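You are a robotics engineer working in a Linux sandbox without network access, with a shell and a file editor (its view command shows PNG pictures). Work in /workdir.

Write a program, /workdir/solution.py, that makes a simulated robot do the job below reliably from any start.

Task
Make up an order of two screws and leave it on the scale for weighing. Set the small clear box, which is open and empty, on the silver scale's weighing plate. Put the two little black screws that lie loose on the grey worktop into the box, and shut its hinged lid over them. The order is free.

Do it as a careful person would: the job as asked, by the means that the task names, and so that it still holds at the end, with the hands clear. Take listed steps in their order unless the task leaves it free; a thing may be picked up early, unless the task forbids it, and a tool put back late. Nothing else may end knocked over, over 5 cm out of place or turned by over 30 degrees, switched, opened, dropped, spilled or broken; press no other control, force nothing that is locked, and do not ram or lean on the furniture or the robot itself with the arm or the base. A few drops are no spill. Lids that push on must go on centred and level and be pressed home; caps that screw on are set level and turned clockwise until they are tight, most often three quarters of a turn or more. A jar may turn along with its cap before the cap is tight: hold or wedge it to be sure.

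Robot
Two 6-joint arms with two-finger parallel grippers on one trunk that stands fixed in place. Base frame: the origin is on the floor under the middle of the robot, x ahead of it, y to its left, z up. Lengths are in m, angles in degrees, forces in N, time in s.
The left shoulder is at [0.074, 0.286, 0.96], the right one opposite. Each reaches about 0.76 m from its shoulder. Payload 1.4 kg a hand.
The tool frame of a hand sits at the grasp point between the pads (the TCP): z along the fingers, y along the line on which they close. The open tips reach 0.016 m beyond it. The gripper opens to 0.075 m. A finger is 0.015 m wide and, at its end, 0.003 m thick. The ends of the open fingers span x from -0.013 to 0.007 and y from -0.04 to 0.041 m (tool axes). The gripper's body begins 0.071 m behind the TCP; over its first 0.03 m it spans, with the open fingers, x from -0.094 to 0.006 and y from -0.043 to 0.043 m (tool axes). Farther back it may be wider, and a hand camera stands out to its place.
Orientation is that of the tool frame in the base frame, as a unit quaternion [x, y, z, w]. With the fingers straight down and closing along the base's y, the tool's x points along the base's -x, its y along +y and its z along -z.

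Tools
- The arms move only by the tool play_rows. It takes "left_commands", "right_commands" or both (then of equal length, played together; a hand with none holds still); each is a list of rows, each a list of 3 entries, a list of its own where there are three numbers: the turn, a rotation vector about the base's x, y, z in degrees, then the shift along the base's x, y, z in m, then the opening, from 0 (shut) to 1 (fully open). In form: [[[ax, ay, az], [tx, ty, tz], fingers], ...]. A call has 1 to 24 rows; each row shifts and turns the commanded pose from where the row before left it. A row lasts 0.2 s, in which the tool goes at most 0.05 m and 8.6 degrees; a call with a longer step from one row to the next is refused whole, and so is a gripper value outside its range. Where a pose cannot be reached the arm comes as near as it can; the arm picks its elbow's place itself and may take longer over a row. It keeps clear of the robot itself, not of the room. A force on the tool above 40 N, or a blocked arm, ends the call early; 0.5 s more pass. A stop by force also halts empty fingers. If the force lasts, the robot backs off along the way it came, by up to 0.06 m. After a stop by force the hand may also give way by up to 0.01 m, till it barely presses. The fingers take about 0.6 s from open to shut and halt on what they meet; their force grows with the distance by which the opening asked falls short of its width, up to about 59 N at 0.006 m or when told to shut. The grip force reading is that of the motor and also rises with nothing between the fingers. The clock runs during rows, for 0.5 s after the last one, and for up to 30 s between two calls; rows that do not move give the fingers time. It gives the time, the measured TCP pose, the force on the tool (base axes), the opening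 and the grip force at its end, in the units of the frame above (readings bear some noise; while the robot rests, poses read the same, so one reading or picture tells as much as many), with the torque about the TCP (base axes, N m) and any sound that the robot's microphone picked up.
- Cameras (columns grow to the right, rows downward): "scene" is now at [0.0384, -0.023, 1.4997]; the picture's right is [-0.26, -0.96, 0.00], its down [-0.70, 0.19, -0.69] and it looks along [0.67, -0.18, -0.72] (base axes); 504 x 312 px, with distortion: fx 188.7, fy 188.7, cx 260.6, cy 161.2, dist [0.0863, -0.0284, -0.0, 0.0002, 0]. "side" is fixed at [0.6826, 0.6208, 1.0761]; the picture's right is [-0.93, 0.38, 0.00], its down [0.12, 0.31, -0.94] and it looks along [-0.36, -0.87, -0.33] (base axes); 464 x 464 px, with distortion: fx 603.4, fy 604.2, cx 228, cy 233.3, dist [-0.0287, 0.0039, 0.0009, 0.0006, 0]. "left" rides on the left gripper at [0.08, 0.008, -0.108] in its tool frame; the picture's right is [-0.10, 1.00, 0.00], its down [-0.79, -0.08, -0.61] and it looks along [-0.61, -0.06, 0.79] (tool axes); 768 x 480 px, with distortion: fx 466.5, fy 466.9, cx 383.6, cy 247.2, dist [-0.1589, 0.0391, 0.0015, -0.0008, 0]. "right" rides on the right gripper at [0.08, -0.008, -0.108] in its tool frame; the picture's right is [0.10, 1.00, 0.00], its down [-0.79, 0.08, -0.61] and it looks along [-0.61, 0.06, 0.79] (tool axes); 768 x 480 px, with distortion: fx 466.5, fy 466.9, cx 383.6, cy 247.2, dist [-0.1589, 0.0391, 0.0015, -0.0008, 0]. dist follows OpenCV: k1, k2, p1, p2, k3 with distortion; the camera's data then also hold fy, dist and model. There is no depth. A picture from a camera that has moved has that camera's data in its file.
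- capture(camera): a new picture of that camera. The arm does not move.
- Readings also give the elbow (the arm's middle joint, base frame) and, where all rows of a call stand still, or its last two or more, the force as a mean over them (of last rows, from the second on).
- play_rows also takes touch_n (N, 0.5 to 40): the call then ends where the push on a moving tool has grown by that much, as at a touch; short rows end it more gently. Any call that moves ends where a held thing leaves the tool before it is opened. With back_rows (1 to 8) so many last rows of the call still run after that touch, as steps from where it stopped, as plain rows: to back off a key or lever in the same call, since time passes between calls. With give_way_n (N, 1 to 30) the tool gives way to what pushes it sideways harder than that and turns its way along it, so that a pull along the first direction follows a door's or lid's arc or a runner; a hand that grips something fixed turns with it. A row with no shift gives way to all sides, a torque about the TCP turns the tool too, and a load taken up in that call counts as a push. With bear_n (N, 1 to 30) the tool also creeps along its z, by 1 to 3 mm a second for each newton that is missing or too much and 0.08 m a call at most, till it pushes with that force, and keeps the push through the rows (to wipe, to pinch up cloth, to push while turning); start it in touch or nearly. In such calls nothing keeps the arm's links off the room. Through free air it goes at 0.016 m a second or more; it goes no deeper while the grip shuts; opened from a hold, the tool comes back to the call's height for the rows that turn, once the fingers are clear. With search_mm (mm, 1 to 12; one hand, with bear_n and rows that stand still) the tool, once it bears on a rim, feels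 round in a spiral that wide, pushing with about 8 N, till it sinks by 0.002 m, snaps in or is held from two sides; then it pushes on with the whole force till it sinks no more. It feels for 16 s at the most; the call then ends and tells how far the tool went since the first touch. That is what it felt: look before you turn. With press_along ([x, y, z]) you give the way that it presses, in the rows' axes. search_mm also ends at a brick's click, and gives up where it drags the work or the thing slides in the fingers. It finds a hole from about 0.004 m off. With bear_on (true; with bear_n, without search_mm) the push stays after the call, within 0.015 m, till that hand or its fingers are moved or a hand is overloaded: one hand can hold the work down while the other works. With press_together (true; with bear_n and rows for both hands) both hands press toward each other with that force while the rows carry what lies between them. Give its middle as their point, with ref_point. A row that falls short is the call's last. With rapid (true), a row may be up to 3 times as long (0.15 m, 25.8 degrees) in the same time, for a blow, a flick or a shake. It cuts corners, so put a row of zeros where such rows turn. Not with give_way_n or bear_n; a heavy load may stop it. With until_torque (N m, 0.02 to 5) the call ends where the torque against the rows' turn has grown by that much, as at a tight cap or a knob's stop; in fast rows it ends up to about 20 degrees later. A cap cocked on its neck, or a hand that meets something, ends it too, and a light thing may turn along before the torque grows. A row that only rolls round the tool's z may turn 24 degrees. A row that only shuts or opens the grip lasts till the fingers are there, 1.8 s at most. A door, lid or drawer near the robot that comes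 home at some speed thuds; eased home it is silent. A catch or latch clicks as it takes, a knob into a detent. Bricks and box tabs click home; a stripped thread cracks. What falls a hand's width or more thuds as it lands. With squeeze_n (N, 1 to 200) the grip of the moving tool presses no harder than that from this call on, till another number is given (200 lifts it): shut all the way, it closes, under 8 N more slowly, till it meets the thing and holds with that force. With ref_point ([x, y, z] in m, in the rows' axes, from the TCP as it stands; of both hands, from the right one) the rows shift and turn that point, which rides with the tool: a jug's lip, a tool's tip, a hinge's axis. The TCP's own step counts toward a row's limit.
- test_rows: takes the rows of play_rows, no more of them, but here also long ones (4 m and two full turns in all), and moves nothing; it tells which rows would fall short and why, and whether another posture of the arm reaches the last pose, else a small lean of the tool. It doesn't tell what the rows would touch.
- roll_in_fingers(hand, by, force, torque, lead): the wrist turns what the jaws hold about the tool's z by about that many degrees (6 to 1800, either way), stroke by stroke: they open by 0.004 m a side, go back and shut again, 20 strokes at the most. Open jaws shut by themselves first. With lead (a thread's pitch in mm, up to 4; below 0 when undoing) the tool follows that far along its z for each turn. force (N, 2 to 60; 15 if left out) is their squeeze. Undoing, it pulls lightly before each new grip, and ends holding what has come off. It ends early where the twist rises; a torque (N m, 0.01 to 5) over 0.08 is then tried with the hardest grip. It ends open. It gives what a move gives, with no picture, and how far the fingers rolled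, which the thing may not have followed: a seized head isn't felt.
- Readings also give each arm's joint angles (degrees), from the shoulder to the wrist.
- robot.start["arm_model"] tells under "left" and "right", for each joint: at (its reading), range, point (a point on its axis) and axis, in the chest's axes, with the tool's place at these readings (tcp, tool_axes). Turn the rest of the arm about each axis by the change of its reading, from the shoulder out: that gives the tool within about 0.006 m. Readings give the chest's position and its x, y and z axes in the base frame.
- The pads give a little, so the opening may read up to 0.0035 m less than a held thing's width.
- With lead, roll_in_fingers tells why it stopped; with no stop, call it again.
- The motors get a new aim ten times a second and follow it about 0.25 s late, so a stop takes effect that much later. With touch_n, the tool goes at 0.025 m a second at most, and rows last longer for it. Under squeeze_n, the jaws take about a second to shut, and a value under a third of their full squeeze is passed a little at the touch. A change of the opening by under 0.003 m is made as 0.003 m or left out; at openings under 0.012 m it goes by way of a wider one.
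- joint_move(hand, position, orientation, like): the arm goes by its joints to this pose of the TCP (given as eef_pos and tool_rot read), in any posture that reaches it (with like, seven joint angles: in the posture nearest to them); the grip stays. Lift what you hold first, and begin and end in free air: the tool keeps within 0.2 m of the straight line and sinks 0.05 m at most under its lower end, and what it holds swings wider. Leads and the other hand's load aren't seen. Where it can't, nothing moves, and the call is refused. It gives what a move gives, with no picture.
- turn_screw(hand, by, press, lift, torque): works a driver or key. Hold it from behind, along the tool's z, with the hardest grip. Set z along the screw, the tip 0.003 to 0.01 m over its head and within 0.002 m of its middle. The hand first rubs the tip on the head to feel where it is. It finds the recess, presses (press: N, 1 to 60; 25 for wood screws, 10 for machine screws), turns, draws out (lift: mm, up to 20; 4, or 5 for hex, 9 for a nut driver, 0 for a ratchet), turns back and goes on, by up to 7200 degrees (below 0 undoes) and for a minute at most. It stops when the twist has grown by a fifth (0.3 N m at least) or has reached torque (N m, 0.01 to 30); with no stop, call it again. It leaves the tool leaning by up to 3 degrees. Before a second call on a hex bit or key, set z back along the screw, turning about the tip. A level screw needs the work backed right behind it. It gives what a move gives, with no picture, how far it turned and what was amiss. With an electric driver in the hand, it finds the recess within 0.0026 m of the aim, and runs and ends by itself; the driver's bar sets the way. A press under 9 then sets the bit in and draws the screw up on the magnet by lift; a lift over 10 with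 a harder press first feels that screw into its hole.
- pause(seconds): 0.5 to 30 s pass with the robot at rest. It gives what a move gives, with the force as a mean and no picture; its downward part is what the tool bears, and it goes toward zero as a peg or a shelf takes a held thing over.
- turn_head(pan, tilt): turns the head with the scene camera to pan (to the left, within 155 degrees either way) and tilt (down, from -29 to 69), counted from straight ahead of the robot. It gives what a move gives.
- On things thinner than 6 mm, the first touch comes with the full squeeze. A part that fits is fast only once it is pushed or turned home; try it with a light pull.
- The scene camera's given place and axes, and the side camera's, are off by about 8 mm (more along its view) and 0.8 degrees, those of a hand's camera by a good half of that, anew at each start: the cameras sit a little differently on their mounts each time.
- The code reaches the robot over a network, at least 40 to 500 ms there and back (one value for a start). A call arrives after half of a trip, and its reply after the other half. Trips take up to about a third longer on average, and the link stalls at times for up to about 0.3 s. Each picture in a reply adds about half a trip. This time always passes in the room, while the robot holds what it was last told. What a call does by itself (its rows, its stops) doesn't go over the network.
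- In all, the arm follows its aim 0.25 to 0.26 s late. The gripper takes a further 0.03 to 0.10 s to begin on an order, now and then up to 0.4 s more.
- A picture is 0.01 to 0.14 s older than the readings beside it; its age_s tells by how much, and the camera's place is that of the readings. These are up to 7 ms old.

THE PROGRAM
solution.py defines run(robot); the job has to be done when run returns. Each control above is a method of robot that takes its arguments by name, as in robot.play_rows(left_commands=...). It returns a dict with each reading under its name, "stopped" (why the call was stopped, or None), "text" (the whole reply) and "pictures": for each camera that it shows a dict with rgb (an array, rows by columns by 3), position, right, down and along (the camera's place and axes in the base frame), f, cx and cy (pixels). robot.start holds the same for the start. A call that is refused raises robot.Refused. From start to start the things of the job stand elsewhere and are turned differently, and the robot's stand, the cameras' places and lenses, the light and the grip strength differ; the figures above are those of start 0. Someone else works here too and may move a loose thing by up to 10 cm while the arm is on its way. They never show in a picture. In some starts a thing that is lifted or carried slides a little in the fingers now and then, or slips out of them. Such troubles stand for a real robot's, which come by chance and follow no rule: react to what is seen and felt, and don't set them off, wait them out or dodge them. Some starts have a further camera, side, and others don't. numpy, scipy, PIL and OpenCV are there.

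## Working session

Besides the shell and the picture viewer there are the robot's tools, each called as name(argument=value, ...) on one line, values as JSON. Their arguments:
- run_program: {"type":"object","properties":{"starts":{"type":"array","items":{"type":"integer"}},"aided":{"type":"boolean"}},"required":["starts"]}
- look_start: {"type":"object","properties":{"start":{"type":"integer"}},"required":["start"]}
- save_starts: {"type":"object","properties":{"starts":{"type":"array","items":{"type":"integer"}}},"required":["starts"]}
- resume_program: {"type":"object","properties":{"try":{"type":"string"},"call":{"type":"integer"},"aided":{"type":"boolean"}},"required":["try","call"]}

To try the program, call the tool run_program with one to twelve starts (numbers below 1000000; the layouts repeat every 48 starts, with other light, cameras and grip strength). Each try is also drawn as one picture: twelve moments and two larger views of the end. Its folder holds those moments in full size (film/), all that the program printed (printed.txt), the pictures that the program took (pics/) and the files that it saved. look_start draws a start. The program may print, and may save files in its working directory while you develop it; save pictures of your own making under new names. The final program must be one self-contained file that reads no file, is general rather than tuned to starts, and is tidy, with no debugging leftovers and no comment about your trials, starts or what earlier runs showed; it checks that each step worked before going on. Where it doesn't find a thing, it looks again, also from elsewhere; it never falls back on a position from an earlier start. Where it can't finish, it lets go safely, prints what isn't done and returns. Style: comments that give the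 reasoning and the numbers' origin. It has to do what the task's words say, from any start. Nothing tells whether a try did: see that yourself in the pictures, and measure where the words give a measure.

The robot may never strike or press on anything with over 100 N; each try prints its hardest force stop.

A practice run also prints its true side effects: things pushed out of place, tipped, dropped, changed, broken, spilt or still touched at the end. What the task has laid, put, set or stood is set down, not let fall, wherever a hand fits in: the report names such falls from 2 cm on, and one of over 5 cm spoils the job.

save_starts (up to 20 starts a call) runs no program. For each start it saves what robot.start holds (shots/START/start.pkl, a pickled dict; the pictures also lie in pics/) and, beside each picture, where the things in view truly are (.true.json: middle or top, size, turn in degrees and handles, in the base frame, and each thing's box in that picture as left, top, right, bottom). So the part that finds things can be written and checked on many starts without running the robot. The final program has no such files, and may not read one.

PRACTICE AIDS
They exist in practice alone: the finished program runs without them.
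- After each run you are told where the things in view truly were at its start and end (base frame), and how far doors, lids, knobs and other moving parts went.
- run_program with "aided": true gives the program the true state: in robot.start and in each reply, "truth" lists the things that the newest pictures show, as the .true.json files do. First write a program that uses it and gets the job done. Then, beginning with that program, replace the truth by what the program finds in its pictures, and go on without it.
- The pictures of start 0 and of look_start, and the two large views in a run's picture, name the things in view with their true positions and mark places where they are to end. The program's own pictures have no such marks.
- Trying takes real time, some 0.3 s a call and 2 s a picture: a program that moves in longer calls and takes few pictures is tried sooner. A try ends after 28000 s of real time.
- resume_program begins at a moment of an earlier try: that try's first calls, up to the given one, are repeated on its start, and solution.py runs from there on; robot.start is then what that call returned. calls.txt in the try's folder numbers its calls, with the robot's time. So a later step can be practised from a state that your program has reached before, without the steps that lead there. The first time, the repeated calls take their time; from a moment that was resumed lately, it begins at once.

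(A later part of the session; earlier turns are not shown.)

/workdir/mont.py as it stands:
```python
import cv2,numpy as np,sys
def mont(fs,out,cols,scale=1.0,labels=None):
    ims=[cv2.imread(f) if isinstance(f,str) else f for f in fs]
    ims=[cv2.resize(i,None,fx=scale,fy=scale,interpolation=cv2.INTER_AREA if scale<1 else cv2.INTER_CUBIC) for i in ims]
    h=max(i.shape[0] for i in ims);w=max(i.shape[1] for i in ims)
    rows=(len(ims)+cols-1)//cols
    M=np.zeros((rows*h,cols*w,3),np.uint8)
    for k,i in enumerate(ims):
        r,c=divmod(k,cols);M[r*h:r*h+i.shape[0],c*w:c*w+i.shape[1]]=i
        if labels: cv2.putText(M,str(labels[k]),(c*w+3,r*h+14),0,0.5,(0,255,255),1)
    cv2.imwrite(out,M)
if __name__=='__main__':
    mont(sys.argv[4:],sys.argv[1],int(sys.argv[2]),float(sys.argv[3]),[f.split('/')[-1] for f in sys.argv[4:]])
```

View /workdir/v/a.png

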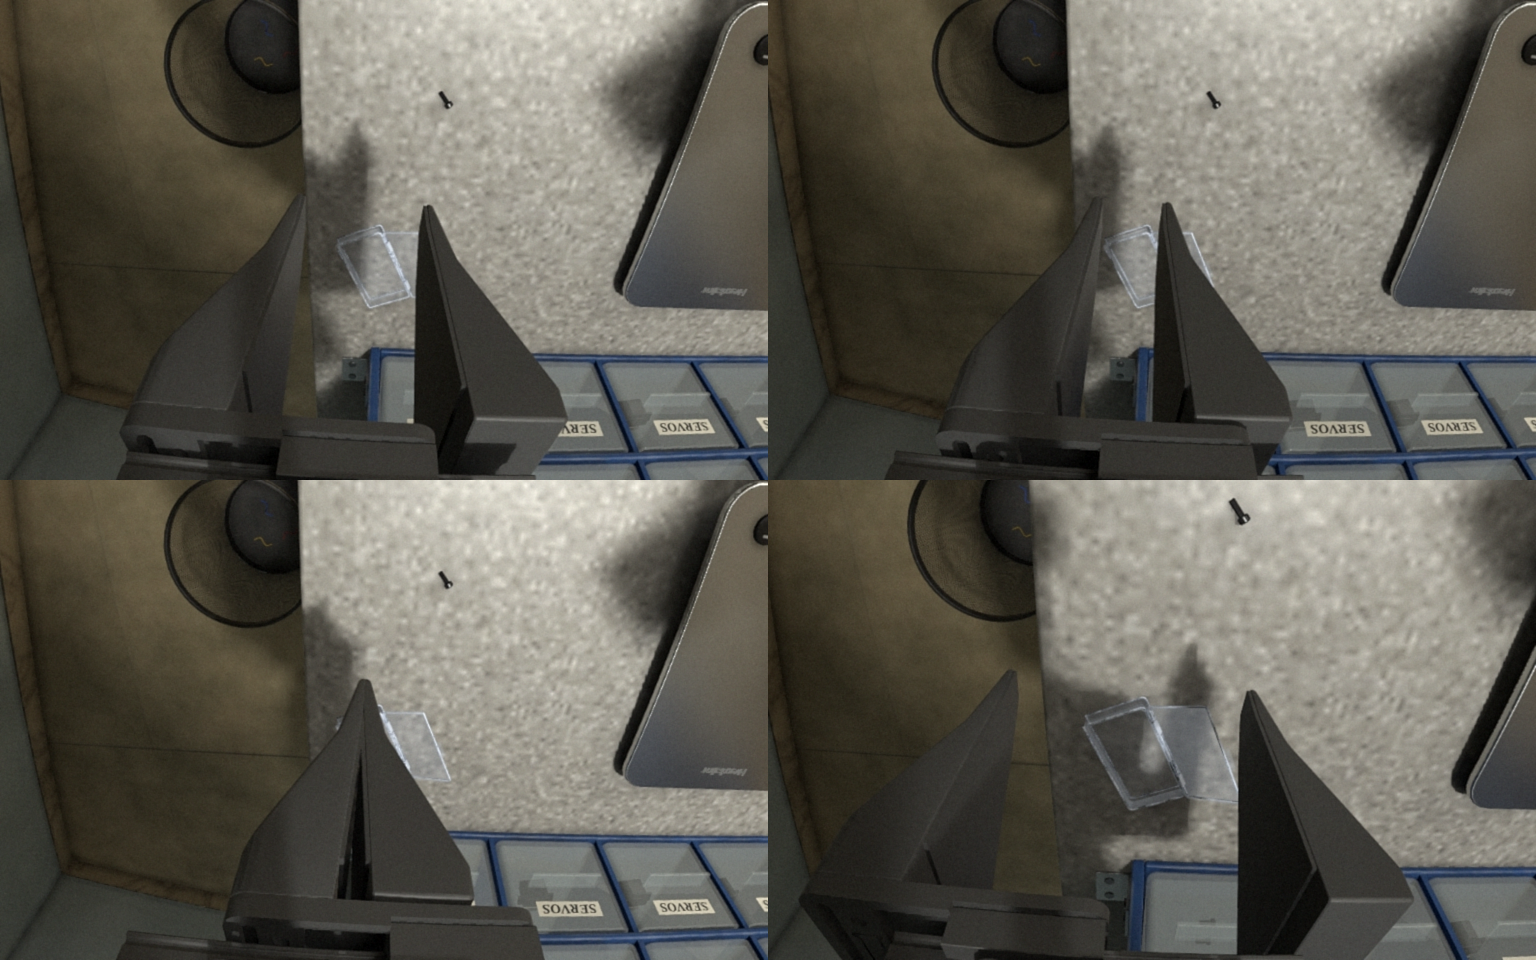

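```bash
cd /workdir; mkdir -p src; cat > src/kin.py <<'E'
import numpy as np, pickle, time
from scipy.spatial.transform import Rotation as Rot
def rot(axis,deg): return Rot.from_rotvec(np.radians(deg)*np.asarray(axis,float)/np.linalg.norm(axis)).as_matrix()
def angle_about(axis,a,b):
    a=a-axis*(a@axis); b=b-axis*(b@axis)
    return np.degrees(np.arctan2(axis@np.cross(a,b),a@b))
DOWN=np.diag([-1.,1,-1])
def tool(yaw,lean=0,side=0):
    return rot([0,0,1],yaw)@rot([1,0,0],side)@rot([0,1,0],-lean)@DOWN
class Kin:
    def __init__(s,m,chest):
        k=[0,1,3,4,5,6]
        s.at=np.array(m['at'])[k]; s.range=np.array(m['range'])[k]
        s.p=np.array(m['point'])[k]+chest; a=np.array(m['axis'])[k]; s.a=a/np.linalg.norm(a,axis=1)[:,None]
        s.t=np.array(m['tcp'])+chest; s.R=Rot.from_matrix(np.array(m['tool_axes']).T).as_matrix()
        s.w=s.p[5]+s.a[5]*((s.p[4]-s.p[5])@s.a[5])
    def frames(s,q):
        R=np.eye(3);t=np.zeros(3);out=[]
        for p,a,d in zip(s.p,s.a,q-s.at):
            Q=rot(a,d); t=t+R@(p-Q@p); R=R@Q; out.append((R,t))
        return out
    def fk(s,q):
        R,t=s.frames(q)[-1]; return R@s.t+t,R@s.R
    def ik(s,t,R):
        G=R@s.R.T; w=t+G@(s.w-s.t); a,p=s.a,s.p; n=a[1]
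        d1=angle_about(a[0],s.w-p[0],w-p[0]); R1=rot(a[0],d1)
        w=R1.T@(w-p[0])+p[0]; G=R1.T@G; z=G@a[5]
        x=np.cross(n,z); x/=np.linalg.norm(x); x*=np.sign(np.cross(n,a[5])@a[4])
        pitch=angle_about(n,a[4],x); Rp=rot(n,pitch)
        d5=angle_about(a[4],a[5],Rp.T@z)
        d6=angle_about(a[5],a[4],rot(a[4],d5).T@Rp.T@G@a[4])
        flat=lambda v:v-n*(v@n)
        goal=flat(w-Rp@(s.w-p[3])-p[1]); u=flat(p[2]-p[1]); f=flat(p[3]-p[2])
        c=(goal@goal-u@u-f@f)/(2*np.linalg.norm(u)*np.linalg.norm(f))
        if abs(c)>1: return None
        b0=angle_about(n,u,f); d3=np.sign(b0)*np.degrees(np.arccos(c))-b0
        d2=angle_about(n,u+rot(n,d3)@f,goal)
        return s.at+np.array([d1,d2,d3,pitch-d2-d3,d5,d6])
def pose(r,h): return np.array(r[h+'_eef_pos']),Rot.from_quat(r[h+'_tool_rot']).as_matrix()
class Bot:
    def __init__(s,robot):
        s.r=robot; s.last=robot.start; s.log=[]
        s.grip={'left':1.0,'right':1.0}
        s.kin={h:Kin(robot.start['arm_model'][h],np.array(robot.start['chest position'])) for h in s.grip}
    def pose(s,h): return pose(s.last,h)
    def move(s,h,t=None,R=None,grip=None,step=0.035,n=1,**kw):
        t0,R0=s.pose(h)
        d=np.zeros(3) if t is None else np.asarray(t)-t0
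        w=np.zeros(3) if R is None else Rot.from_matrix(R@R0.T).as_rotvec(degrees=True)
        return s.rel(h,d,w,grip,step,n,**kw)
    def rel(s,h,d,w=(0,0,0),grip=None,step=0.035,n=1,**kw):
        d=np.array(d,float);w=np.array(w,float)
        if grip is not None: s.grip[h]=grip
        n=int(max(n,np.ceil(np.linalg.norm(d)/step),np.ceil(np.linalg.norm(w)/7)))
        rows=[[list(w/n),list(d/n),s.grip[h]]]*n
        while rows:
            s.last=s.r.play_rows(**{h+'_commands':rows[:24]},**kw); rows=rows[24:]
            if s.last['stopped']: print('STOP',s.last['stopped']); break
        return s.last
    def snap(s,cam,tag=''):
        r=s.r.capture(camera=cam); p=r['pictures'][cam]
        s.log.append(dict(cam=cam,tag=tag,pic=p,truth=r.get('truth'),read={k:v for k,v in s.last.items() if k not in('pictures','truth','arm_model')}))
        return p
    def show(s,h,tag=''):
        r=s.last; print(tag,r['time_s'],r[h+'_eef_pos'],r[h+'_contact_force'],r[h+'_finger_gap'],r[h+'_finger_force'],r[h+'_joint angles'],r['stopped'])
    def save(s): pickle.dump(s.log,open('log.pkl','wb'))
E
cat > t1.py <<'E'
import sys; sys.path.insert(0,'src')
from kin import *
s=pickle.load(open('shots/1/start.pkl','rb'))
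np.set_printoptions(precision=4,suppress=True)
for h in('left','right'):
    k=Kin(s['arm_model'][h],np.array(s['chest position']))
    t,R=pose(s,h); print(k.ik(t,R),s[h+'_joint angles'])
    for i in range(3):
        q=k.at+np.random.uniform(-25,25,6); t,R=k.fk(q); print(k.ik(t,R)-q)
    print('w in tool',k.R.T@(k.w-k.t),'p5-w',k.p[3]-k.w, k.p[4]-k.w)
    for lean in (0,10,20,30,40,50):
        out=[]
        for yaw in (0,30,60,90,115):
            best=0
            for x in np.arange(0.3,0.8,0.005):
                R=tool(yaw,lean); q=k.ik(np.array([0.06+x,k.p[0][1],0.78])-R[:,2]*0.016,R)
                if q is not None and (q>k.range[:,0]+3).all() and (q<k.range[:,1]-3).all() and q[2]>15: best=x
            out.append(round(float(best),3))
        print(lean,out)
E
python3 t1.py
```

```text
[29.6225 13.056  88.9763 77.9585 89.7437 29.5067] [29.7, 13.1, 0.0, 89.0, 77.9, 89.8, 29.6]
[-0.0011  0.001  -0.0014  0.0041  0.0002 -0.0015]
[ 0.0004  0.0011 -0.0013  0.0037  0.0001  0.0007]
[-0.0033  0.0012 -0.0016  0.0035 -0.0029 -0.0012]
w in tool [-0.044   0.0001 -0.1663] p5-w [-0.0001 -0.      0.074 ] [ 0.0343 -0.0195  0.    ]
0 [0.485, 0.49, 0.505, 0.525, 0.545]
10 [0.53, 0.53, 0.53, 0.525, 0.525]
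20 [0.575, 0.57, 0.55, 0.525, 0.0]
30 [0.62, 0.605, 0.57, 0.52, 0.0]
40 [0.665, 0.645, 0.59, 0.51, 0.0]
50 [0.7, 0.68, 0.61, 0.49, 0.0]
[30.3352 14.3797 87.2915 78.0388 89.5098 30.2224] [30.4, 14.3, 0.0, 87.4, 77.9, 89.5, 30.2]
[ 0.0007  0.0001 -0.0031 -0.0003  0.0002 -0.0007]
[ 0.001  -0.0014  0.0046 -0.0073  0.0003  0.0026]
[ 0.0001 -0.0011  0.0012 -0.0035  0.0001 -0.0002]
w in tool [-0.044  -0.     -0.1664] p5-w [-0.0004 -0.0002  0.074 ] [0.0341 0.02   0.0002]
0 [0.485, 0.49, 0.505, 0.525, 0.545]
10 [0.53, 0.53, 0.53, 0.525, 0.525]
20 [0.575, 0.57, 0.55, 0.525, 0.0]
30 [0.62, 0.605, 0.57, 0.52, 0.0]
40 [0.665, 0.645, 0.59, 0.51, 0.0]
50 [0.7, 0.68, 0.605, 0.49, 0.0]
```

```bash
cd /workdir; cat src/kin.py > solution.py; cat >> solution.py <<'E'
def run(robot):
    b=Bot(robot)
    b.move('right',[0.33,-0.25,0.98],tool(0,0))
    b.move('left',[0.42,0.12,0.86],tool(0,25)); b.show('left')
    b.snap('side','L lean25 open')
    b.move('right',[0.38,-0.10,0.93],tool(75,30)); b.show('right')
    b.snap('right','view left')
    b.move('left',grip=0.0); b.snap('right','closed');b.snap('side')
    b.move('right',[0.38,-0.12,1.0],tool(75,50)); b.show('right')
    b.snap('right','view left')
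    b.move('left',[0.40,0.10,0.86],tool(-90,0),grip=0.3); b.show('left')
    b.snap('right','view left'); b.snap('side')
    b.save()
E
```

```text
(no output)
```

run_program(starts=[9])

```text
start 9: the program ran to its end; ended at 13 s after 13 calls; force stops 0; side effects: none; picture: runs/005_start9/film.png
truly, at the start (base frame, m): clear screw box middle [0.656, -0.186, 0.785], turned -175.0 degrees; kitchen scale pan top [0.578, 0.042, 0.798], turned -90.0 degrees; motor screw middle [0.587, -0.198, 0.783], turned -43.0 degrees; screw box top [0.656, -0.186, 0.784], turned -175.0 degrees; motor screw middle [0.482, 0.176, 0.783], turned 87.0 degrees; screw box lid middle [0.659, -0.218, 0.8], turned to 150.0 degrees (shut 0.0, open 150.0); kitchen scale tare button middle [0.474, -0.013, 0.799], slid to -0.0 (shut 0.0, open 0.002); kitchen scale middle [0.56, 0.042, 0.789], turned -90.0 degrees
truly, at the end (base frame, m): clear screw box middle [0.656, -0.186, 0.785], turned -175.0 degrees; kitchen scale pan top [0.578, 0.042, 0.798], turned -90.0 degrees; screw box top [0.656, -0.186, 0.784], turned -175.0 degrees; motor screw middle [0.482, 0.176, 0.783], turned 87.0 degrees; screw box lid middle [0.659, -0.218, 0.8], turned to 150.0 degrees (shut 0.0, open 150.0); kitchen scale tare button middle [0.474, -0.013, 0.799], slid to -0.0 (shut 0.0, open 0.002); kitchen scale middle [0.56, 0.042, 0.789], turned -90.0 degrees; top drawer middle [0.611, 0.01, 0.668], slid to 0.0 (shut 0.0, open 0.365); second drawer middle [0.611, 0.01, 0.55], slid to 0.0 (shut 0.0, open 0.365); small servo middle [0.797, 0.153, 0.806], turned -80.0 degrees; small servo middle [0.797, 0.056, 0.806], turned -80.0 degrees; bottom left parts cabinet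 drawer middle [0.815, 0.155, 0.82], slid to 0.0 (shut 0.0, open 0.125); bottom second parts cabinet drawer middle [0.815, 0.058, 0.82], slid to 0.0 (shut 0.0, open 0.125); middle left parts cabinet drawer middle [0.815, 0.155, 0.917], slid to 0.0 (shut 0.0, open 0.125); middle second parts cabinet drawer middle [0.815, 0.058, 0.917], slid to 0.0 (shut 0.0, open 0.125); small servo middle [0.797, -0.041, 0.806], turned -80.0 degrees
truly, parts that move: screw box lid turns from 0 (shut) to 150 (open) degrees: 150 at the start, 150 to 150 on the way, 150 at the end; kitchen scale tare button slides from 0 (shut) to 2 (open) mm: -0 at the start, -0 to -0 on the way, -0 at the end; top drawer slides from 0 (shut) to 365 (open) mm: 0 at the start, 0 to 0 on the way, 0 at the end; second drawer slides from 0 (shut) to 365 (open) mm: 0 at the start, 0 to 0 on the way, 0 at the end; bottom left parts cabinet drawer slides from 0 (shut) to 125 (open) mm: 0 at the start, 0 to 0 on the way, 0 at the end; middle left parts cabinet drawer slides from 0 (shut) to 125 (open) mm: 0 at the start, 0 to 0 on the way, 0 at the end; bottom second parts cabinet drawer slides from 0 (shut) to 125 (open) mm: 0 at the start, 0 to 0 on the way, 0 at the end; middle second parts cabinet drawer slides from 0 (shut) to 125 (open) mm: 0 at the start, 0 to 0 on the way, 0 at the end
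 2.6 [0.4208, 0.1157, 0.8653] [-0.6, -1.1, 2.3] 0.0751 0.0 [29.0, 21.8, 0.0, 105.9, 29.7, 101.6, 26.9] None
 5.8 [0.3842, -0.1043, 0.9335] [1.9, 1.2, 2.4] 0.0751 0.0 [26.3, 11.1, 0.0, 104.3, 43.0, 68.7, -44.3] None
 9.0 [0.3792, -0.1175, 0.9952] [5.9, 2.9, 2.8] 0.0751 0.1 [16.6, 0.1, 0.0, 108.9, 40.5, 49.3, -47.3] None
 12.6 [0.3986, 0.1064, 0.8571] [-4.9, 3.7, -0.5] 0.022 0.0 [35.2, 35.1, 0.0, 86.7, 57.7, 90.4, -54.5] None
```

```bash
cd /workdir; python3 -c "
from mont import *
import pickle
L=pickle.load(open('runs/005_start9/log.pkl','rb'))
g=lambda i:(255*(L[i]['pic']['rgb'][...,::-1]/255.)**0.6).astype(np.uint8)
mont([g(i) for i in (1,4,5,0)],'v/a.png',2,1.0)
"
```

```text
(no output)
```

View /workdir/v/a.png

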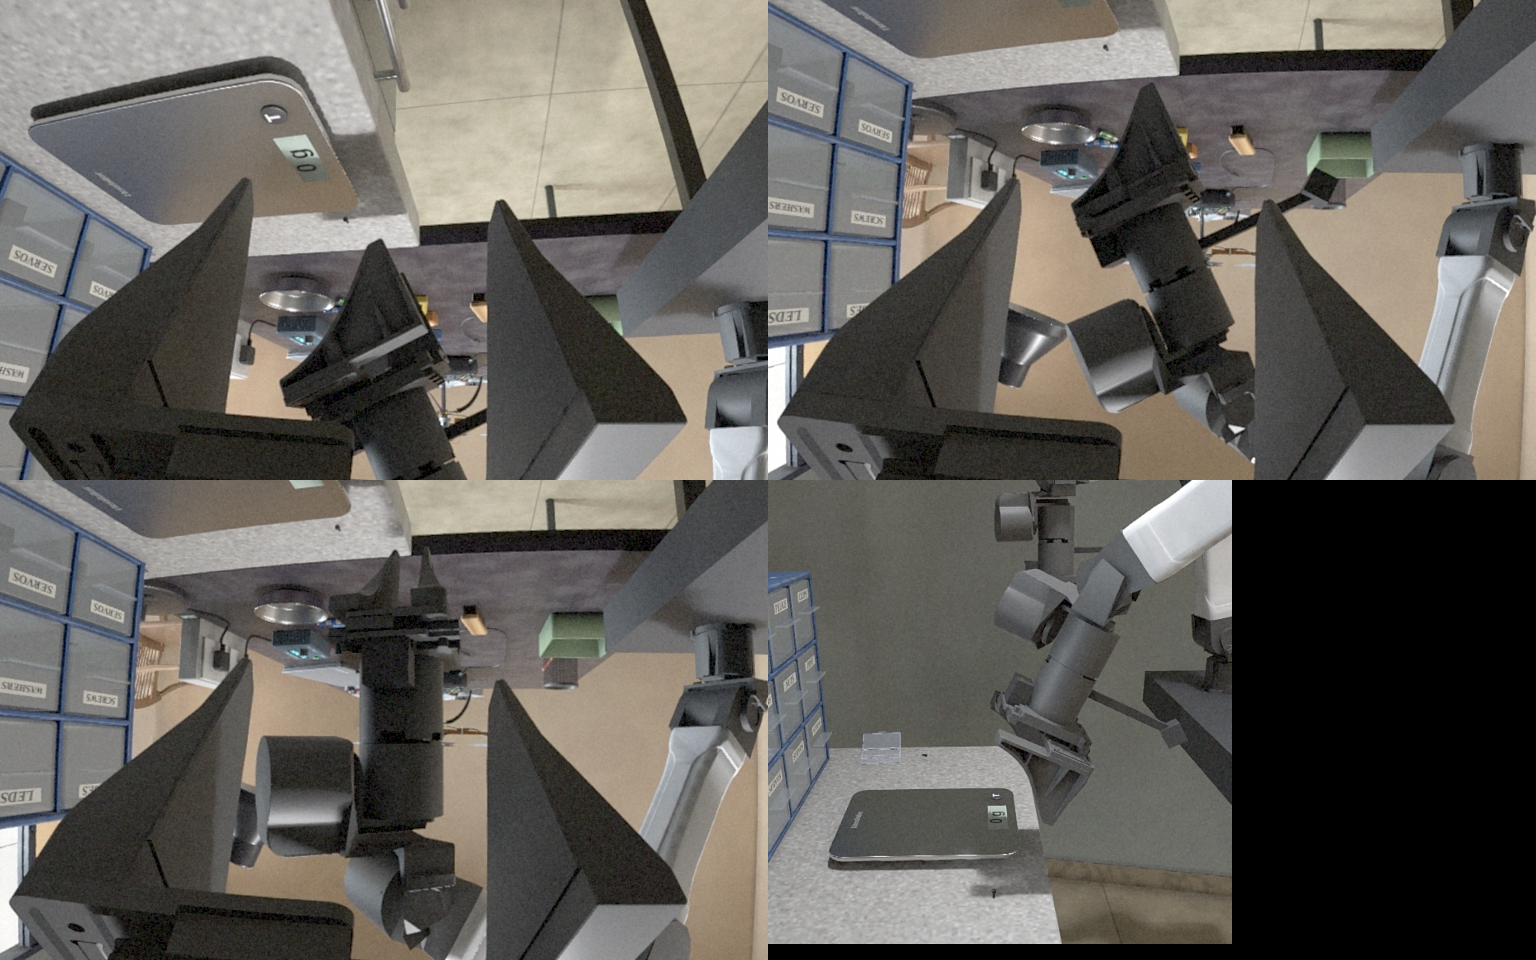

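```bash
cd /workdir; cat > src/cam.py <<'E'
import numpy as np, cv2
def project(p,X):
    R=np.array([p['right'],p['down'],p['along']]); c=(np.asarray(X,float)-p['position'])@R.T
    x=c[...,0]/c[...,2]; y=c[...,1]/c[...,2]; k1,k2,p1,p2,k3=p['dist']; r=x*x+y*y
    d=1+k1*r+k2*r*r+k3*r**3
    return np.stack([p['f']*(x*d+2*p1*x*y+p2*(r+2*x*x))+p['cx'],p['fy']*(y*d+p1*(r+2*y*y)+2*p2*x*y)+p['cy']],-1)
E
cat > t2.py <<'E'
import sys; sys.path.insert(0,'src')
from kin import *; from cam import *; from mont import *
L=pickle.load(open('runs/005_start9/log.pkl','rb'))
def view(e,h,ax,xr,zr,res,off=0):
    t,R=pose(e['read'],h)
    xs=np.arange(*xr,res); zs=np.arange(*zr,res)
    X,Z=np.meshgrid(xs,zs); P=t+X[...,None]*R[:,ax]+Z[...,None]*R[:,2]+off*R[:,1-ax]
    uv=project(e['pic'],P).astype(np.float32)
    im=cv2.remap((255*(e['pic']['rgb'][...,::-1]/255.)**0.6).astype(np.uint8),uv[...,0],uv[...,1],cv2.INTER_CUBIC)
    for x in np.arange(-0.3,0.3,0.02):
        u=int(round((x-xr[0])/res)); v=int(round((x-zr[0])/res))
        c=(0,0,255) if abs(x)<1e-6 else (0,255,0)
        for k in range(0,900,6):
            if 0<=u<im.shape[1] and k<im.shape[0]: im[k,u]=c
            if 0<=v<im.shape[0] and k<im.shape[1]: im[v,k]=c
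    return im
mont([view(L[4],'left',0,(-0.18,0.12),(-0.28,0.04),0.0005),view(L[1],'left',0,(-0.11,0.04),(-0.1,0.04),0.0002,-0.0375)],'v/a.png',2)
E
python3 t2.py
```

```text
(no output)
```

View /workdir/v/a.png

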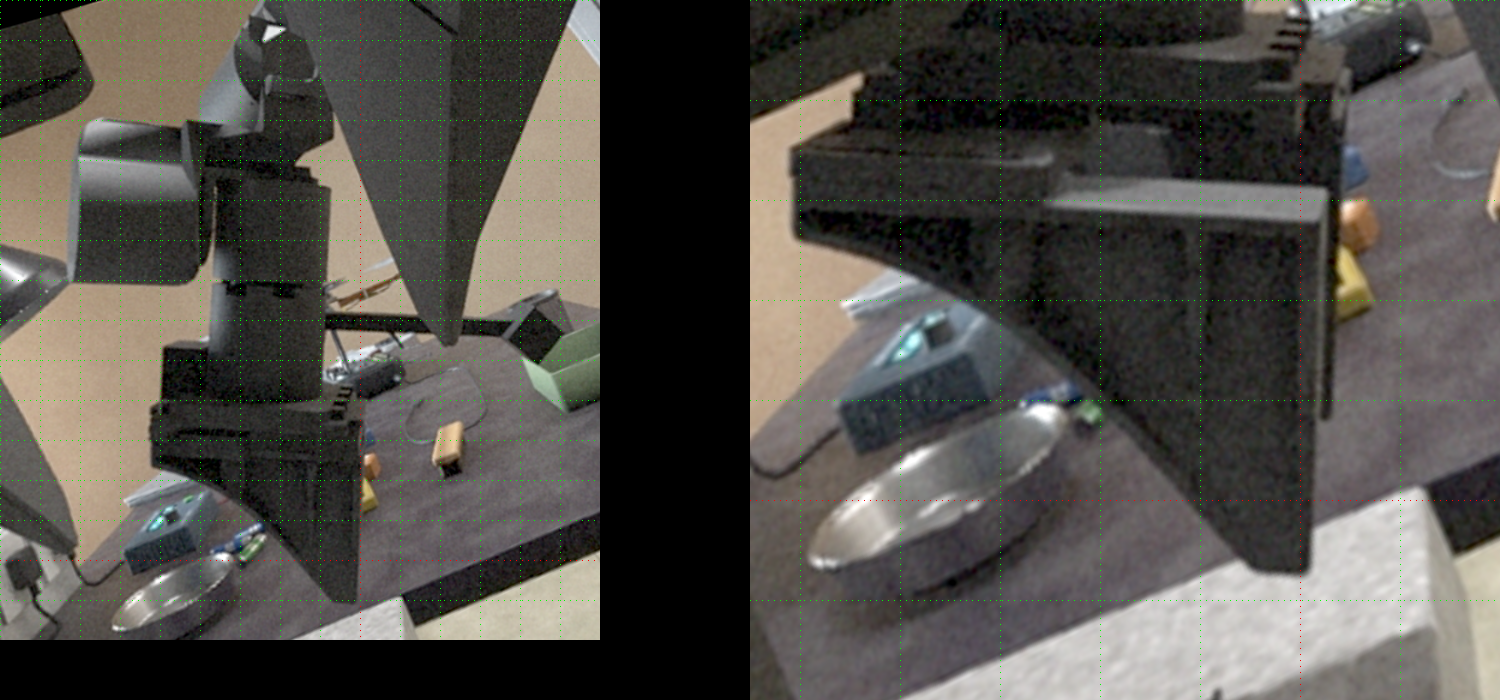

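```bash
cd /workdir; cat src/kin.py > solution.py; cat >> solution.py <<'E'
def thing(tr,name): return [t for t in tr if t['name']==name]
TIP=np.array([0.006,0,0.016])
def run(robot):
    b=Bot(robot); tr=robot.start['truth']
    sc=np.array(thing(tr,'kitchen scale')[0]['centre']); bx=np.array(thing(tr,'clear screw box')[0]['centre'])
    b.move('left',[0.28,0.30,0.98],tool(0,0))
    def at(h,tip,R,tag,grip=None):
        b.move(h,np.array(tip)-R@TIP,R,grip=grip); b.move(h,np.array(tip)-R@TIP,R); b.show(h,tag); b.snap(h,tag)
    at('right',[0.33,-0.16,0.95],tool(0,-5),'s0')
    at('right',[0.33,-0.16,0.95],tool(0,-5),'s0c',0.0)
    at('right',[0.40,-0.08,0.93],tool(10,0),'s1')
    at('right',[0.40,0.03,0.93],tool(20,0),'s2')
    at('right',[0.42,-0.12,0.93],tool(90,-25),'s3')
    at('right',[0.44,-0.18,0.87],tool(0,5),'s4',1.0)
    for z in (0.88,0.84,0.82):
        at('right',[bx[0]-0.01,bx[1],z],tool(10,35),'b%.2f'%z,0.5)
    at('right',[sc[0]-0.02,sc[1],0.88],tool(30,35),'sc')
    at('right',[sc[0]-0.02,sc[1],0.83],tool(30,35),'sc')
    at('right',[sc[0]-0.05,sc[1]-0.14,0.86],tool(10,20),'t0',0.3)
    at('right',[sc[0]-0.05,sc[1]-0.14,0.80],tool(10,20),'t1')
    b.rel('right',[0,0,-0.04],step=0.002,touch_n=3); b.show('right','touch'); b.snap('right','touch')
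    b.rel('right',[0,0,0.005]); b.show('right','up'); b.snap('right','up')
    b.rel('right',[0,0,0.12])
    b.move('right',[0.28,-0.30,0.98],tool(0,0))
    at('left',[0.33,0.16,0.95],tool(0,-5),'s0')
    at('left',[0.33,0.16,0.95],tool(0,-5),'s0c',0.0)
    at('left',[0.40,0.12,0.93],tool(-10,0),'s1')
    at('left',[0.44,0.22,0.87],tool(0,5),'s4',1.0)
    at('left',[sc[0]-0.02,sc[1],0.88],tool(-30,30),'sc',0.3)
    at('left',[sc[0]-0.02,sc[1],0.83],tool(-30,30),'sc')
    b.save()
E
```

```text
(no output)
```

run_program(starts=[8,21,43], aided=true)

```text
start 8: the program ran to its end; ended at 60 s after 64 calls; force stops 0; side effects: none; picture: runs/006_start8/film.png
truly, at the start (base frame, m): clear screw box middle [0.55, -0.114, 0.785], turned -5.0 degrees; kitchen scale pan top [0.574, 0.01, 0.798], turned -90.0 degrees; motor screw middle [0.447, -0.112, 0.783], turned 153.0 degrees; screw box top [0.55, -0.114, 0.784], turned -5.0 degrees; motor screw middle [0.452, 0.131, 0.783], turned -107.0 degrees; screw box lid middle [0.553, -0.082, 0.8], turned to 150.0 degrees (shut 0.0, open 150.0); kitchen scale tare button middle [0.47, -0.045, 0.799], slid to -0.0 (shut 0.0, open 0.002); kitchen scale middle [0.556, 0.01, 0.789], turned -90.0 degrees; top drawer middle [0.561, 0.01, 0.668], slid to 0.0 (shut 0.0, open 0.365)
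truly, at the end (base frame, m): clear screw box middle [0.55, -0.114, 0.785], turned -5.0 degrees; kitchen scale pan top [0.574, 0.01, 0.798], turned -90.0 degrees; motor screw middle [0.447, -0.112, 0.783], turned 153.0 degrees; screw box top [0.55, -0.114, 0.784], turned -5.0 degrees; screw box lid middle [0.553, -0.082, 0.8], turned to 150.0 degrees (shut 0.0, open 150.0); kitchen scale middle [0.556, 0.01, 0.789], turned -90.0 degrees; kitchen scale tare button middle [0.47, -0.045, 0.799], slid to -0.0 (shut 0.0, open 0.002); top drawer middle [0.561, 0.01, 0.668], slid to 0.0 (shut 0.0, open 0.365); small servo middle [0.747, 0.056, 0.806], turned -80.0 degrees; small servo middle [0.747, -0.041, 0.806], turned -80.0 degrees; bottom second parts cabinet drawer middle [0.765, 0.058, 0.82], slid to 0.0 (shut 0.0, open 0.125); bottom third parts cabinet drawer middle [0.765, -0.039, 0.82], slid to 0.0 (shut 0.0, open 0.125); middle second parts cabinet drawer middle [0.765, 0.058, 0.917], slid to 0.0 (shut 0.0, open 0.125); middle third parts cabinet drawer middle [0.765, -0.039, 0.917], slid to 0.0 (shut 0.0, open 0.125); small servo middle [0.747, 0.153, 0.806], turned -80.0 degrees; motor screw middle [0.738, -0.136, 0.795], turned -70.0 degrees
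truly, parts that move: screw box lid turns from 0 (shut) to 150 (open) degrees: 150 at the start, 150 to 150 on the way, 150 at the end; kitchen scale tare button slides from 0 (shut) to 2 (open) mm: -0 at the start, -0 to -0 on the way, -0 at the end; top drawer slides from 0 (shut) to 365 (open) mm: 0 at the start, 0 to 0 on the way, 0 at the end; sprung minus contact slides from 0 (shut) to 5 (open) mm: -0 at the start, -0 to -0 on the way, -0 at the end; test button slides from 0 (shut) to 3 (open) mm: -0 at the start, -0 to -0 on the way, -0 at the end; middle right parts cabinet drawer slides from 0 (shut) to 125 (open) mm: 0 at the start, 0 to 0 on the way, 0 at the end; middle third parts cabinet drawer slides from 0 (shut) to 125 (open) mm: 0 at the start, 0 to 0 on the way, 0 at the end; top third parts cabinet drawer slides from 0 (shut) to 125 (open) mm: 0 at the start, 0 to 0 on the way, 0 at the end
 88.2, 22.6] None
s0c 7.2 [0.3389, -0.1601, 0.9656] [0.5, 1.2, 0.3] 0.0 45.3 [22.4, 21.8, 0.0, 82.8, 79.8, 87.9, 22.5] None
s1 10.0 [0.4061, -0.0787, 0.9461] [2.2, 0.9, 0.9] 0.0 45.6 [30.5, 43.5, 0.0, 52.2, 84.1, 90.0, 20.1] None
s2 12.3 [0.4039, -0.045, 0.9439] [-5.9, -4.7, -2.2] 0.0 45.8 [34.5, 49.2, 0.0, 42.7, 87.6, 90.1, 20.7] None
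s3 14.5 [0.4038, -0.0473, 0.942] [-4.7, -3.4, -1.1] 0.0 44.9 [34.5, 49.7, 0.0, 42.2, 88.1, 90.2, 18.0] None
s4 17.5 [0.4446, -0.18, 0.884] [3.0, 2.0, -0.7] 0.075 0.0 [16.2, 36.8, 0.0, 77.1, 61.7, 91.5, 16.0] None
b0.88 20.4 [0.5355, -0.1151, 0.8983] [3.6, 0.7, 0.3] 0.0381 0.1 [22.7, 33.2, 0.0, 84.4, 27.9, 97.1, 10.4] None
b0.84 22.8 [0.5355, -0.115, 0.8553] [5.4, 1.6, 1.3] 0.0381 0.0 [22.8, 36.2, 0.0, 89.9, 19.3, 97.3, 10.5] None
b0.82 25.0 [0.5354, -0.1132, 0.8351] [4.8, 2.1, 0.9] 0.0381 0.0 [22.9, 38.4, 0.0, 91.0, 16.3, 97.4, 10.5] None
sc 27.8 [0.5328, 0.0082, 0.8967] [-8.1, -6.3, -1.5] 0.0381 0.0 [33.5, 46.4, 0.0, 62.8, 35.8, 91.9, 2.7] None
sc 30.1 [0.5317, 0.0081, 0.8447] [2.5, 0.2, 1.4] 0.0381 0.1 [33.5, 49.0, 0.0, 70.0, 26.3, 91.9, 2.8] None
t0 33.1 [0.5066, -0.1294, 0.8786] [4.1, 3.0, 0.0] 0.023 0.2 [21.1, 39.5, 0.0, 74.4, 46.1, 93.5, 10.6] None
t1 35.5 [0.5042, -0.1323, 0.8143] [-0.2, 0.8, 1.4] 0.023 0.1 [21.1, 43.9, 0.0, 81.8, 35.2, 93.9, 10.5] None
STOP stopped in row 2 (right hand): the force on the tool changed by as much as was asked; the commanded pose now lies on the row's line, as far along as the tool got
touch 37.0 [0.5032, -0.1318, 0.8137] [-5.1, -2.1, 0.6] 0.023 0.1 [21.2, 44.0, 0.0, 81.8, 35.3, 93.9, 10.5] stopped in row 2 (right hand): the force on the tool changed by as much as was asked; the commanded pose now lies on the row's line, as far along as the tool got
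up 38.2 [0.5026, -0.1323, 0.8155] [-3.0, -1.0, -1.8] 0.023 0.2 [21.1, 44.0, 0.0, 81.4, 36.1, 93.9, 10.5] None
s0 45.2 [0.3372, 0.1596, 0.9663] [0.5, -0.5, 1.6] 0.075 0.1 [22.7, 21.6, 0.0, 83.0, 80.0, 88.2, 22.9] None
s0c 47.9 [0.3367, 0.1597, 0.9641] [0.4, 0.3, 1.1] 0.0 29.1 [22.7, 21.9, 0.0, 83.2, 79.9, 88.1, 22.6] None
s1 50.5 [0.4072, 0.1187, 0.9462] [-1.5, 0.1, -0.2] 0.0 29.2 [25.9, 37.8, 0.0, 61.9, 80.2, 90.2, 16.0] None
s4 53.4 [0.4432, 0.2205, 0.8845] [9.9, -2.3, 0.5] 0.0747 0.1 [10.9, 34.4, 0.0, 80.9, 60.3, 90.9, 10.7] None
sc 56.7 [0.5357, 0.0103, 0.8985] [-3.2, 2.5, 0.0] 0.0227 0.0 [31.5, 49.3, 0.0, 55.4, 44.7, 90.8, 1.0] None
sc 59.2 [0.532, 0.0118, 0.8437] [1.7, -0.8, 1.0] 0.0227 0.0 [31.5, 51.3, 0.0, 64.1, 35.1, 90.7, 1.2] None

start 21: the program ran to its end; ended at 52 s after 64 calls; force stops 0; side effects: none; picture: runs/006_start21/film.png
truly, at the start (base frame, m): clear screw box middle [0.573, -0.174, 0.785], turned 110.0 degrees; kitchen scale pan top [0.578, 0.078, 0.798], turned -90.0 degrees; motor screw middle [0.51, -0.185, 0.783], turned 110.0 degrees; screw box top [0.573, -0.174, 0.784], turned 110.0 degrees; motor screw middle [0.491, 0.205, 0.783], turned -18.0 degrees; screw box lid middle [0.543, -0.185, 0.8], turned to 150.0 degrees (shut 0.0, open 150.0); kitchen scale tare button middle [0.474, 0.023, 0.799], slid to -0.0 (shut 0.0, open 0.002); kitchen scale middle [0.56, 0.078, 0.789], turned -90.0 degrees
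truly, at the end (base frame, m): clear screw box middle [0.573, -0.174, 0.785], turned 110.0 degrees; kitchen scale pan top [0.578, 0.078, 0.798], turned -90.0 degrees; motor screw middle [0.51, -0.185, 0.783], turned 110.0 degrees; screw box top [0.573, -0.174, 0.784], turned 110.0 degrees; screw box lid middle [0.543, -0.185, 0.8], turned to 150.0 degrees (shut 0.0, open 150.0); kitchen scale middle [0.56, 0.078, 0.789], turned -90.0 degrees; kitchen scale tare button middle [0.474, 0.023, 0.799], slid to -0.0 (shut 0.0, open 0.002); top drawer middle [0.611, 0.01, 0.668], slid to 0.0 (shut 0.0, open 0.365); small servo middle [0.797, 0.056, 0.806], turned -80.0 degrees; motor screw middle [0.788, 0.155, 0.892], turned -70.0 degrees; small servo middle [0.797, 0.153, 0.806], turned -80.0 degrees; bottom second parts cabinet drawer middle [0.815, 0.058, 0.82], slid to 0.0 (shut 0.0, open 0.125); bottom left parts cabinet drawer middle [0.815, 0.155, 0.82], slid to 0.0 (shut 0.0, open 0.125); small servo middle [0.797, -0.041, 0.806], turned -80.0 degrees; middle second parts cabinet drawer middle [0.815, 0.058, 0.917], slid to 0.0 (shut 0.0, open 0.125); middle left parts cabinet drawer middle [0.815, 0.155, 0.917], slid to 0.0 (shut 0.0, open 0.125)
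truly, parts that move: screw box lid turns from 0 (shut) to 150 (open) degrees: 150 at the start, 150 to 150 on the way, 150 at the end; kitchen scale tare button slides from 0 (shut) to 2 (open) mm: -0 at the start, -0 to -0 on the way, -0 at the end; top drawer slides from 0 (shut) to 365 (open) mm: 0 at the start, 0 to 0 on the way, 0 at the end; middle third parts cabinet drawer slides from 0 (shut) to 125 (open) mm: 0 at the start, 0 to 0 on the way, 0 at the end; middle right parts cabinet drawer slides from 0 (shut) to 125 (open) mm: 0 at the start, 0 to 0 on the way, 0 at the end; top third parts cabinet drawer slides from 0 (shut) to 125 (open) mm: 0 at the start, 0 to 0 on the way, 0 at the end; top right parts cabinet drawer slides from 0 (shut) to 125 (open) mm: 0 at the start, 0 to 0 on the way, 0 at the end; bottom right parts cabinet drawer slides from 0 (shut) to 125 (open) mm: 0 at the start, 0 to 0 on the way, 0 at the end
[0.3367, -0.1598, 0.9634] [-0.5, -0.4, 0.6] 0.0 46.1 [22.7, 21.8, 0.0, 83.4, 79.6, 87.9, 22.4] None
s1 8.8 [0.4067, -0.078, 0.9461] [-10.9, -6.6, -3.4] 0.0 46.2 [30.4, 44.1, 0.0, 51.4, 84.7, 89.9, 20.4] None
s2 10.8 [0.408, -0.0427, 0.9426] [-7.2, -6.0, -2.7] 0.0 45.9 [34.4, 49.5, 0.0, 42.1, 86.8, 90.1, 20.9] None
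s3 12.7 [0.407, -0.0446, 0.9413] [-0.5, -0.5, 0.1] 0.0 46.5 [34.7, 49.6, 0.0, 42.5, 86.8, 90.4, 18.2] None
s4 15.3 [0.4426, -0.1813, 0.8863] [-2.2, -0.3, -2.0] 0.075 0.3 [16.2, 36.5, 0.0, 77.1, 62.3, 91.6, 16.0] None
b0.88 17.9 [0.5592, -0.175, 0.8953] [5.6, 1.7, -0.5] 0.0381 0.0 [14.6, 34.0, 0.0, 84.0, 26.8, 92.5, 3.8] None
b0.84 19.9 [0.5571, -0.1756, 0.8562] [2.1, -0.5, 1.6] 0.0381 0.1 [14.6, 36.5, 0.0, 89.1, 19.5, 92.5, 3.6] None
b0.82 21.6 [0.5587, -0.1745, 0.8353] [-3.8, -0.5, 0.6] 0.0381 0.1 [14.6, 38.8, 0.0, 90.2, 16.3, 92.5, 3.7] None
sc 24.9 [0.5367, 0.0789, 0.8995] [-7.5, -5.2, -1.5] 0.0381 0.1 [39.4, 64.3, 0.0, 29.0, 51.5, 95.3, 7.7] None
sc 26.9 [0.5365, 0.0757, 0.8484] [10.9, 10.6, -0.2] 0.0381 0.0 [39.1, 62.4, 0.0, 44.0, 39.0, 95.3, 7.5] None
t0 29.5 [0.5085, -0.0628, 0.8787] [-2.1, -1.3, -0.6] 0.0231 0.0 [28.4, 48.3, 0.0, 59.0, 53.8, 96.2, 17.3] None
t1 31.4 [0.5071, -0.0646, 0.8106] [-4.1, -2.0, 1.2] 0.0231 0.1 [28.4, 51.9, 0.0, 68.1, 41.9, 96.6, 17.7] None
STOP stopped in row 1 (right hand): the force on the tool changed by as much as was asked; the commanded pose now lies on the row's line, as far along as the tool got
touch 32.4 [0.507, -0.0641, 0.8109] [-3.5, -1.8, 0.4] 0.0231 0.0 [28.5, 51.9, 0.0, 68.1, 41.9, 96.5, 17.7] stopped in row 1 (right hand): the force on the tool changed by as much as was asked; the commanded pose now lies on the row's line, as far along as the tool got
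up 33.4 [0.5088, -0.0638, 0.8158] [-3.9, -2.4, -0.3] 0.0231 0.0 [28.4, 51.8, 0.0, 67.1, 42.8, 96.5, 17.7] None
s0 40.0 [0.3375, 0.1603, 0.9642] [-8.3, 4.0, -2.5] 0.075 0.1 [22.6, 21.8, 0.0, 83.2, 79.7, 88.1, 22.7] None
s0c 42.3 [0.3378, 0.1585, 0.9647] [-2.7, 1.0, -1.8] 0.0 40.9 [22.9, 22.0, 0.0, 82.8, 79.9, 88.2, 22.7] None
s1 44.4 [0.4059, 0.118, 0.9461] [-5.6, 2.8, -1.8] 0.0 40.7 [26.0, 37.8, 0.0, 62.0, 80.3, 90.1, 15.8] None
s4 46.8 [0.4454, 0.2196, 0.8861] [8.5, -2.2, 0.7] 0.075 0.1 [11.0, 34.3, 0.0, 80.6, 60.2, 91.0, 11.0] None
sc 49.7 [0.5385, 0.0784, 0.8979] [-9.5, 5.5, -0.8] 0.0222 0.1 [24.3, 41.2, 0.0, 69.6, 39.0, 87.0, -5.1] None
sc 51.7 [0.5369, 0.0794, 0.8443] [-1.0, -0.7, -0.2] 0.0222 0.0 [24.3, 44.1, 0.0, 77.0, 29.3, 87.1, -5.0] None

start 43: the program ran to its end; ended at 60 s after 64 calls; force stops 0; side effects: none; picture: runs/006_start43/film.png
truly, at the start (base frame, m): clear screw box middle [0.47, -0.206, 0.785], turned -101.0 degrees; kitchen scale pan top [0.522, 0.01, 0.798], turned -90.0 degrees; motor screw middle [0.522, -0.225, 0.783], turned 120.0 degrees; screw box top [0.47, -0.206, 0.784], turned -101.0 degrees; motor screw middle [0.547, 0.132, 0.783], turned -127.0 degrees; screw box lid middle [0.502, -0.212, 0.8], turned to 150.0 degrees (shut 0.0, open 150.0); kitchen scale tare button middle [0.418, -0.045, 0.799], slid to -0.0 (shut 0.0, open 0.002); kitchen scale middle [0.504, 0.01, 0.789], turned -90.0 degrees; top drawer middle [0.511, 0.01, 0.668], slid to 0.0 (shut 0.0, open 0.365); motor screw middle [0.688, 0.155, 0.892], turned -70.0 degrees; top second parts cabinet drawer middle [0.715, 0.058, 1.015], slid to 0.0 (shut 0.0, open 0.125); top third parts cabinet drawer middle [0.715, -0.039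, 1.015], slid to 0.0 (shut 0.0, open 0.125); middle second parts cabinet drawer middle [0.715, 0.058, 0.917], slid to 0.0 (shut 0.0, open 0.125); middle third parts cabinet drawer middle [0.715, -0.039, 0.917], slid to 0.0 (shut 0.0, open 0.125)
truly, at the end (base frame, m): clear screw box middle [0.47, -0.206, 0.785], turned -101.0 degrees; kitchen scale pan top [0.522, 0.01, 0.798], turned -90.0 degrees; motor screw middle [0.522, -0.225, 0.783], turned 120.0 degrees; screw box top [0.47, -0.206, 0.784], turned -101.0 degrees; motor screw middle [0.547, 0.132, 0.783], turned -127.0 degrees; screw box lid middle [0.502, -0.212, 0.8], turned to 150.0 degrees (shut 0.0, open 150.0); kitchen scale middle [0.504, 0.01, 0.789], turned -90.0 degrees; kitchen scale tare button middle [0.418, -0.045, 0.799], slid to -0.0 (shut 0.0, open 0.002); top drawer middle [0.511, 0.01, 0.668], slid to 0.0 (shut 0.0, open 0.365); small servo middle [0.697, 0.056, 0.806], turned -80.0 degrees; small servo middle [0.697, -0.041, 0.806], turned -80.0 degrees; bottom second parts cabinet drawer middle [0.715, 0.058, 0.82], slid to 0.0 (shut 0.0, open 0.125); bottom third parts cabinet drawer middle [0.715, -0.039, 0.82], slid to 0.0 (shut 0.0, open 0.125); middle second parts cabinet drawer middle [0.715, 0.058, 0.917], slid to 0.0 (shut 0.0, open 0.125); middle third parts cabinet drawer middle [0.715, -0.039, 0.917], slid to 0.0 (shut 0.0, open 0.125); small servo middle [0.697, 0.153, 0.806], turned -80.0 degrees
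truly, parts that move: screw box lid turns from 0 (shut) to 150 (open) degrees: 150 at the start, 150 to 150 on the way, 150 at the end; kitchen scale tare button slides from 0 (shut) to 2 (open) mm: -0 at the start, -0 to -0 on the way, -0 at the end; top drawer slides from 0 (shut) to 365 (open) mm: 0 at the start, 0 to 0 on the way, 0 at the end; top second parts cabinet drawer slides from 0 (shut) to 125 (open) mm: 0 at the start, 0 to 0 on the way, 0 at the end; top third parts cabinet drawer slides from 0 (shut) to 125 (open) mm: 0 at the start, 0 to 0 on the way, 0 at the end; middle second parts cabinet drawer slides from 0 (shut) to 125 (open) mm: 0 at the start, 0 to 0 on the way, 0 at the end; middle third parts cabinet drawer slides from 0 (shut) to 125 (open) mm: 0 at the start, 0 to 0 on the way, 0 at the end; middle right parts cabinet drawer slides from 0 (shut) to 125 (open) mm: 0 at the start, 0 to 0 on the way, 0 at the end
8.1, 22.6] None
s0c 7.6 [0.3383, -0.159, 0.965] [3.9, 1.8, 1.2] 0.0 42.8 [22.7, 21.9, 0.0, 82.9, 79.8, 87.9, 22.6] None
s1 10.3 [0.4069, -0.0783, 0.9457] [0.0, -1.0, 1.7] 0.0 42.9 [30.4, 43.2, 0.0, 52.8, 83.6, 89.9, 20.4] None
s2 12.7 [0.4034, -0.045, 0.9448] [-5.4, -4.4, -2.1] 0.0 43.2 [34.5, 49.0, 0.0, 42.8, 87.6, 90.0, 21.1] None
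s3 14.8 [0.4041, -0.0468, 0.9457] [6.3, 2.9, 1.8] 0.0 43.3 [34.6, 49.2, 0.0, 42.2, 88.0, 90.2, 18.3] None
s4 17.8 [0.4431, -0.1798, 0.8833] [6.3, 2.2, -1.3] 0.0748 0.1 [16.3, 36.4, 0.0, 77.8, 61.3, 91.6, 16.0] None
b0.88 20.7 [0.455, -0.208, 0.8954] [1.7, -0.2, 0.5] 0.0377 0.0 [13.6, 11.6, 0.0, 115.8, 17.7, 92.0, 2.9] None
b0.84 23.1 [0.4557, -0.2079, 0.8558] [-0.2, 0.3, 1.6] 0.0377 0.0 [13.7, 16.0, 0.0, 120.4, 8.8, 92.4, 3.1] None
b0.82 25.2 [0.4556, -0.2068, 0.8355] [0.8, -0.5, 0.7] 0.0377 0.1 [13.9, 18.6, 0.0, 122.3, 4.3, 92.3, 3.2] None
sc 28.6 [0.4803, 0.0089, 0.896] [-6.2, -4.4, -0.8] 0.0377 0.1 [37.1, 36.0, 0.0, 80.2, 29.2, 93.9, 5.7] None
sc 30.9 [0.4809, 0.0081, 0.8458] [3.1, 2.4, 1.3] 0.0377 0.0 [36.9, 39.3, 0.0, 87.0, 18.9, 93.9, 5.8] None
t0 33.9 [0.4497, -0.1323, 0.8743] [-0.4, -0.3, -2.6] 0.0228 0.0 [23.9, 29.0, 0.0, 92.0, 40.6, 94.8, 12.9] None
t1 36.4 [0.453, -0.1302, 0.8153] [-5.9, -2.4, 0.1] 0.0228 0.0 [23.8, 34.0, 0.0, 98.8, 27.6, 94.6, 13.3] None
STOP stopped in row 4 (right hand): the force on the tool changed by as much as was asked; the commanded pose now lies on the row's line, as far along as the tool got
touch 38.2 [0.453, -0.1306, 0.8126] [3.2, 1.3, 0.8] 0.0228 0.1 [23.8, 34.2, 0.0, 99.1, 27.1, 94.5, 13.3] stopped in row 4 (right hand): the force on the tool changed by as much as was asked; the commanded pose now lies on the row's line, as far along as the tool got
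up 39.5 [0.4494, -0.1331, 0.8131] [3.0, 2.3, -0.2] 0.0228 0.0 [23.6, 34.2, 0.0, 98.9, 28.5, 94.5, 13.2] None
s0 46.1 [0.3382, 0.1607, 0.9656] [-4.3, 2.3, -2.1] 0.075 0.1 [22.4, 21.9, 0.0, 82.8, 80.0, 88.0, 22.4] None
s0c 48.7 [0.3374, 0.1587, 0.965] [2.4, 0.3, 1.0] 0.0 43.0 [22.7, 21.9, 0.0, 82.9, 80.0, 87.9, 22.5] None
s1 51.3 [0.405, 0.1187, 0.9473] [-5.6, 2.3, -1.1] 0.0 42.8 [25.9, 37.0, 0.0, 62.9, 79.8, 89.9, 16.2] None
s4 54.0 [0.4455, 0.2199, 0.8854] [9.5, -2.3, 0.2] 0.075 0.0 [11.0, 34.5, 0.0, 80.5, 60.3, 91.1, 10.6] None
sc 57.4 [0.4836, 0.0106, 0.8991] [-8.3, 5.4, -0.8] 0.0224 0.2 [34.8, 37.4, 0.0, 75.9, 36.2, 92.5, 4.3] None
sc 59.8 [0.4813, 0.0111, 0.8461] [0.6, -0.4, 2.2] 0.0224 0.0 [34.8, 40.6, 0.0, 82.5, 27.1, 92.3, 4.0] None
```

```bash
cd /workdir; python3 -c "
from mont import *
import pickle
L=pickle.load(open('runs/006_start8/log.pkl','rb'))
g=lambda i:L[i]['pic']['rgb'][...,::-1].copy()
ii=(1,2,5,6,8,9,10,13,20)
mont([g(i) for i in ii],'v/a.png',3,0.7,[L[i]['tag'] for i in ii])
"
```

```text
(no output)
```

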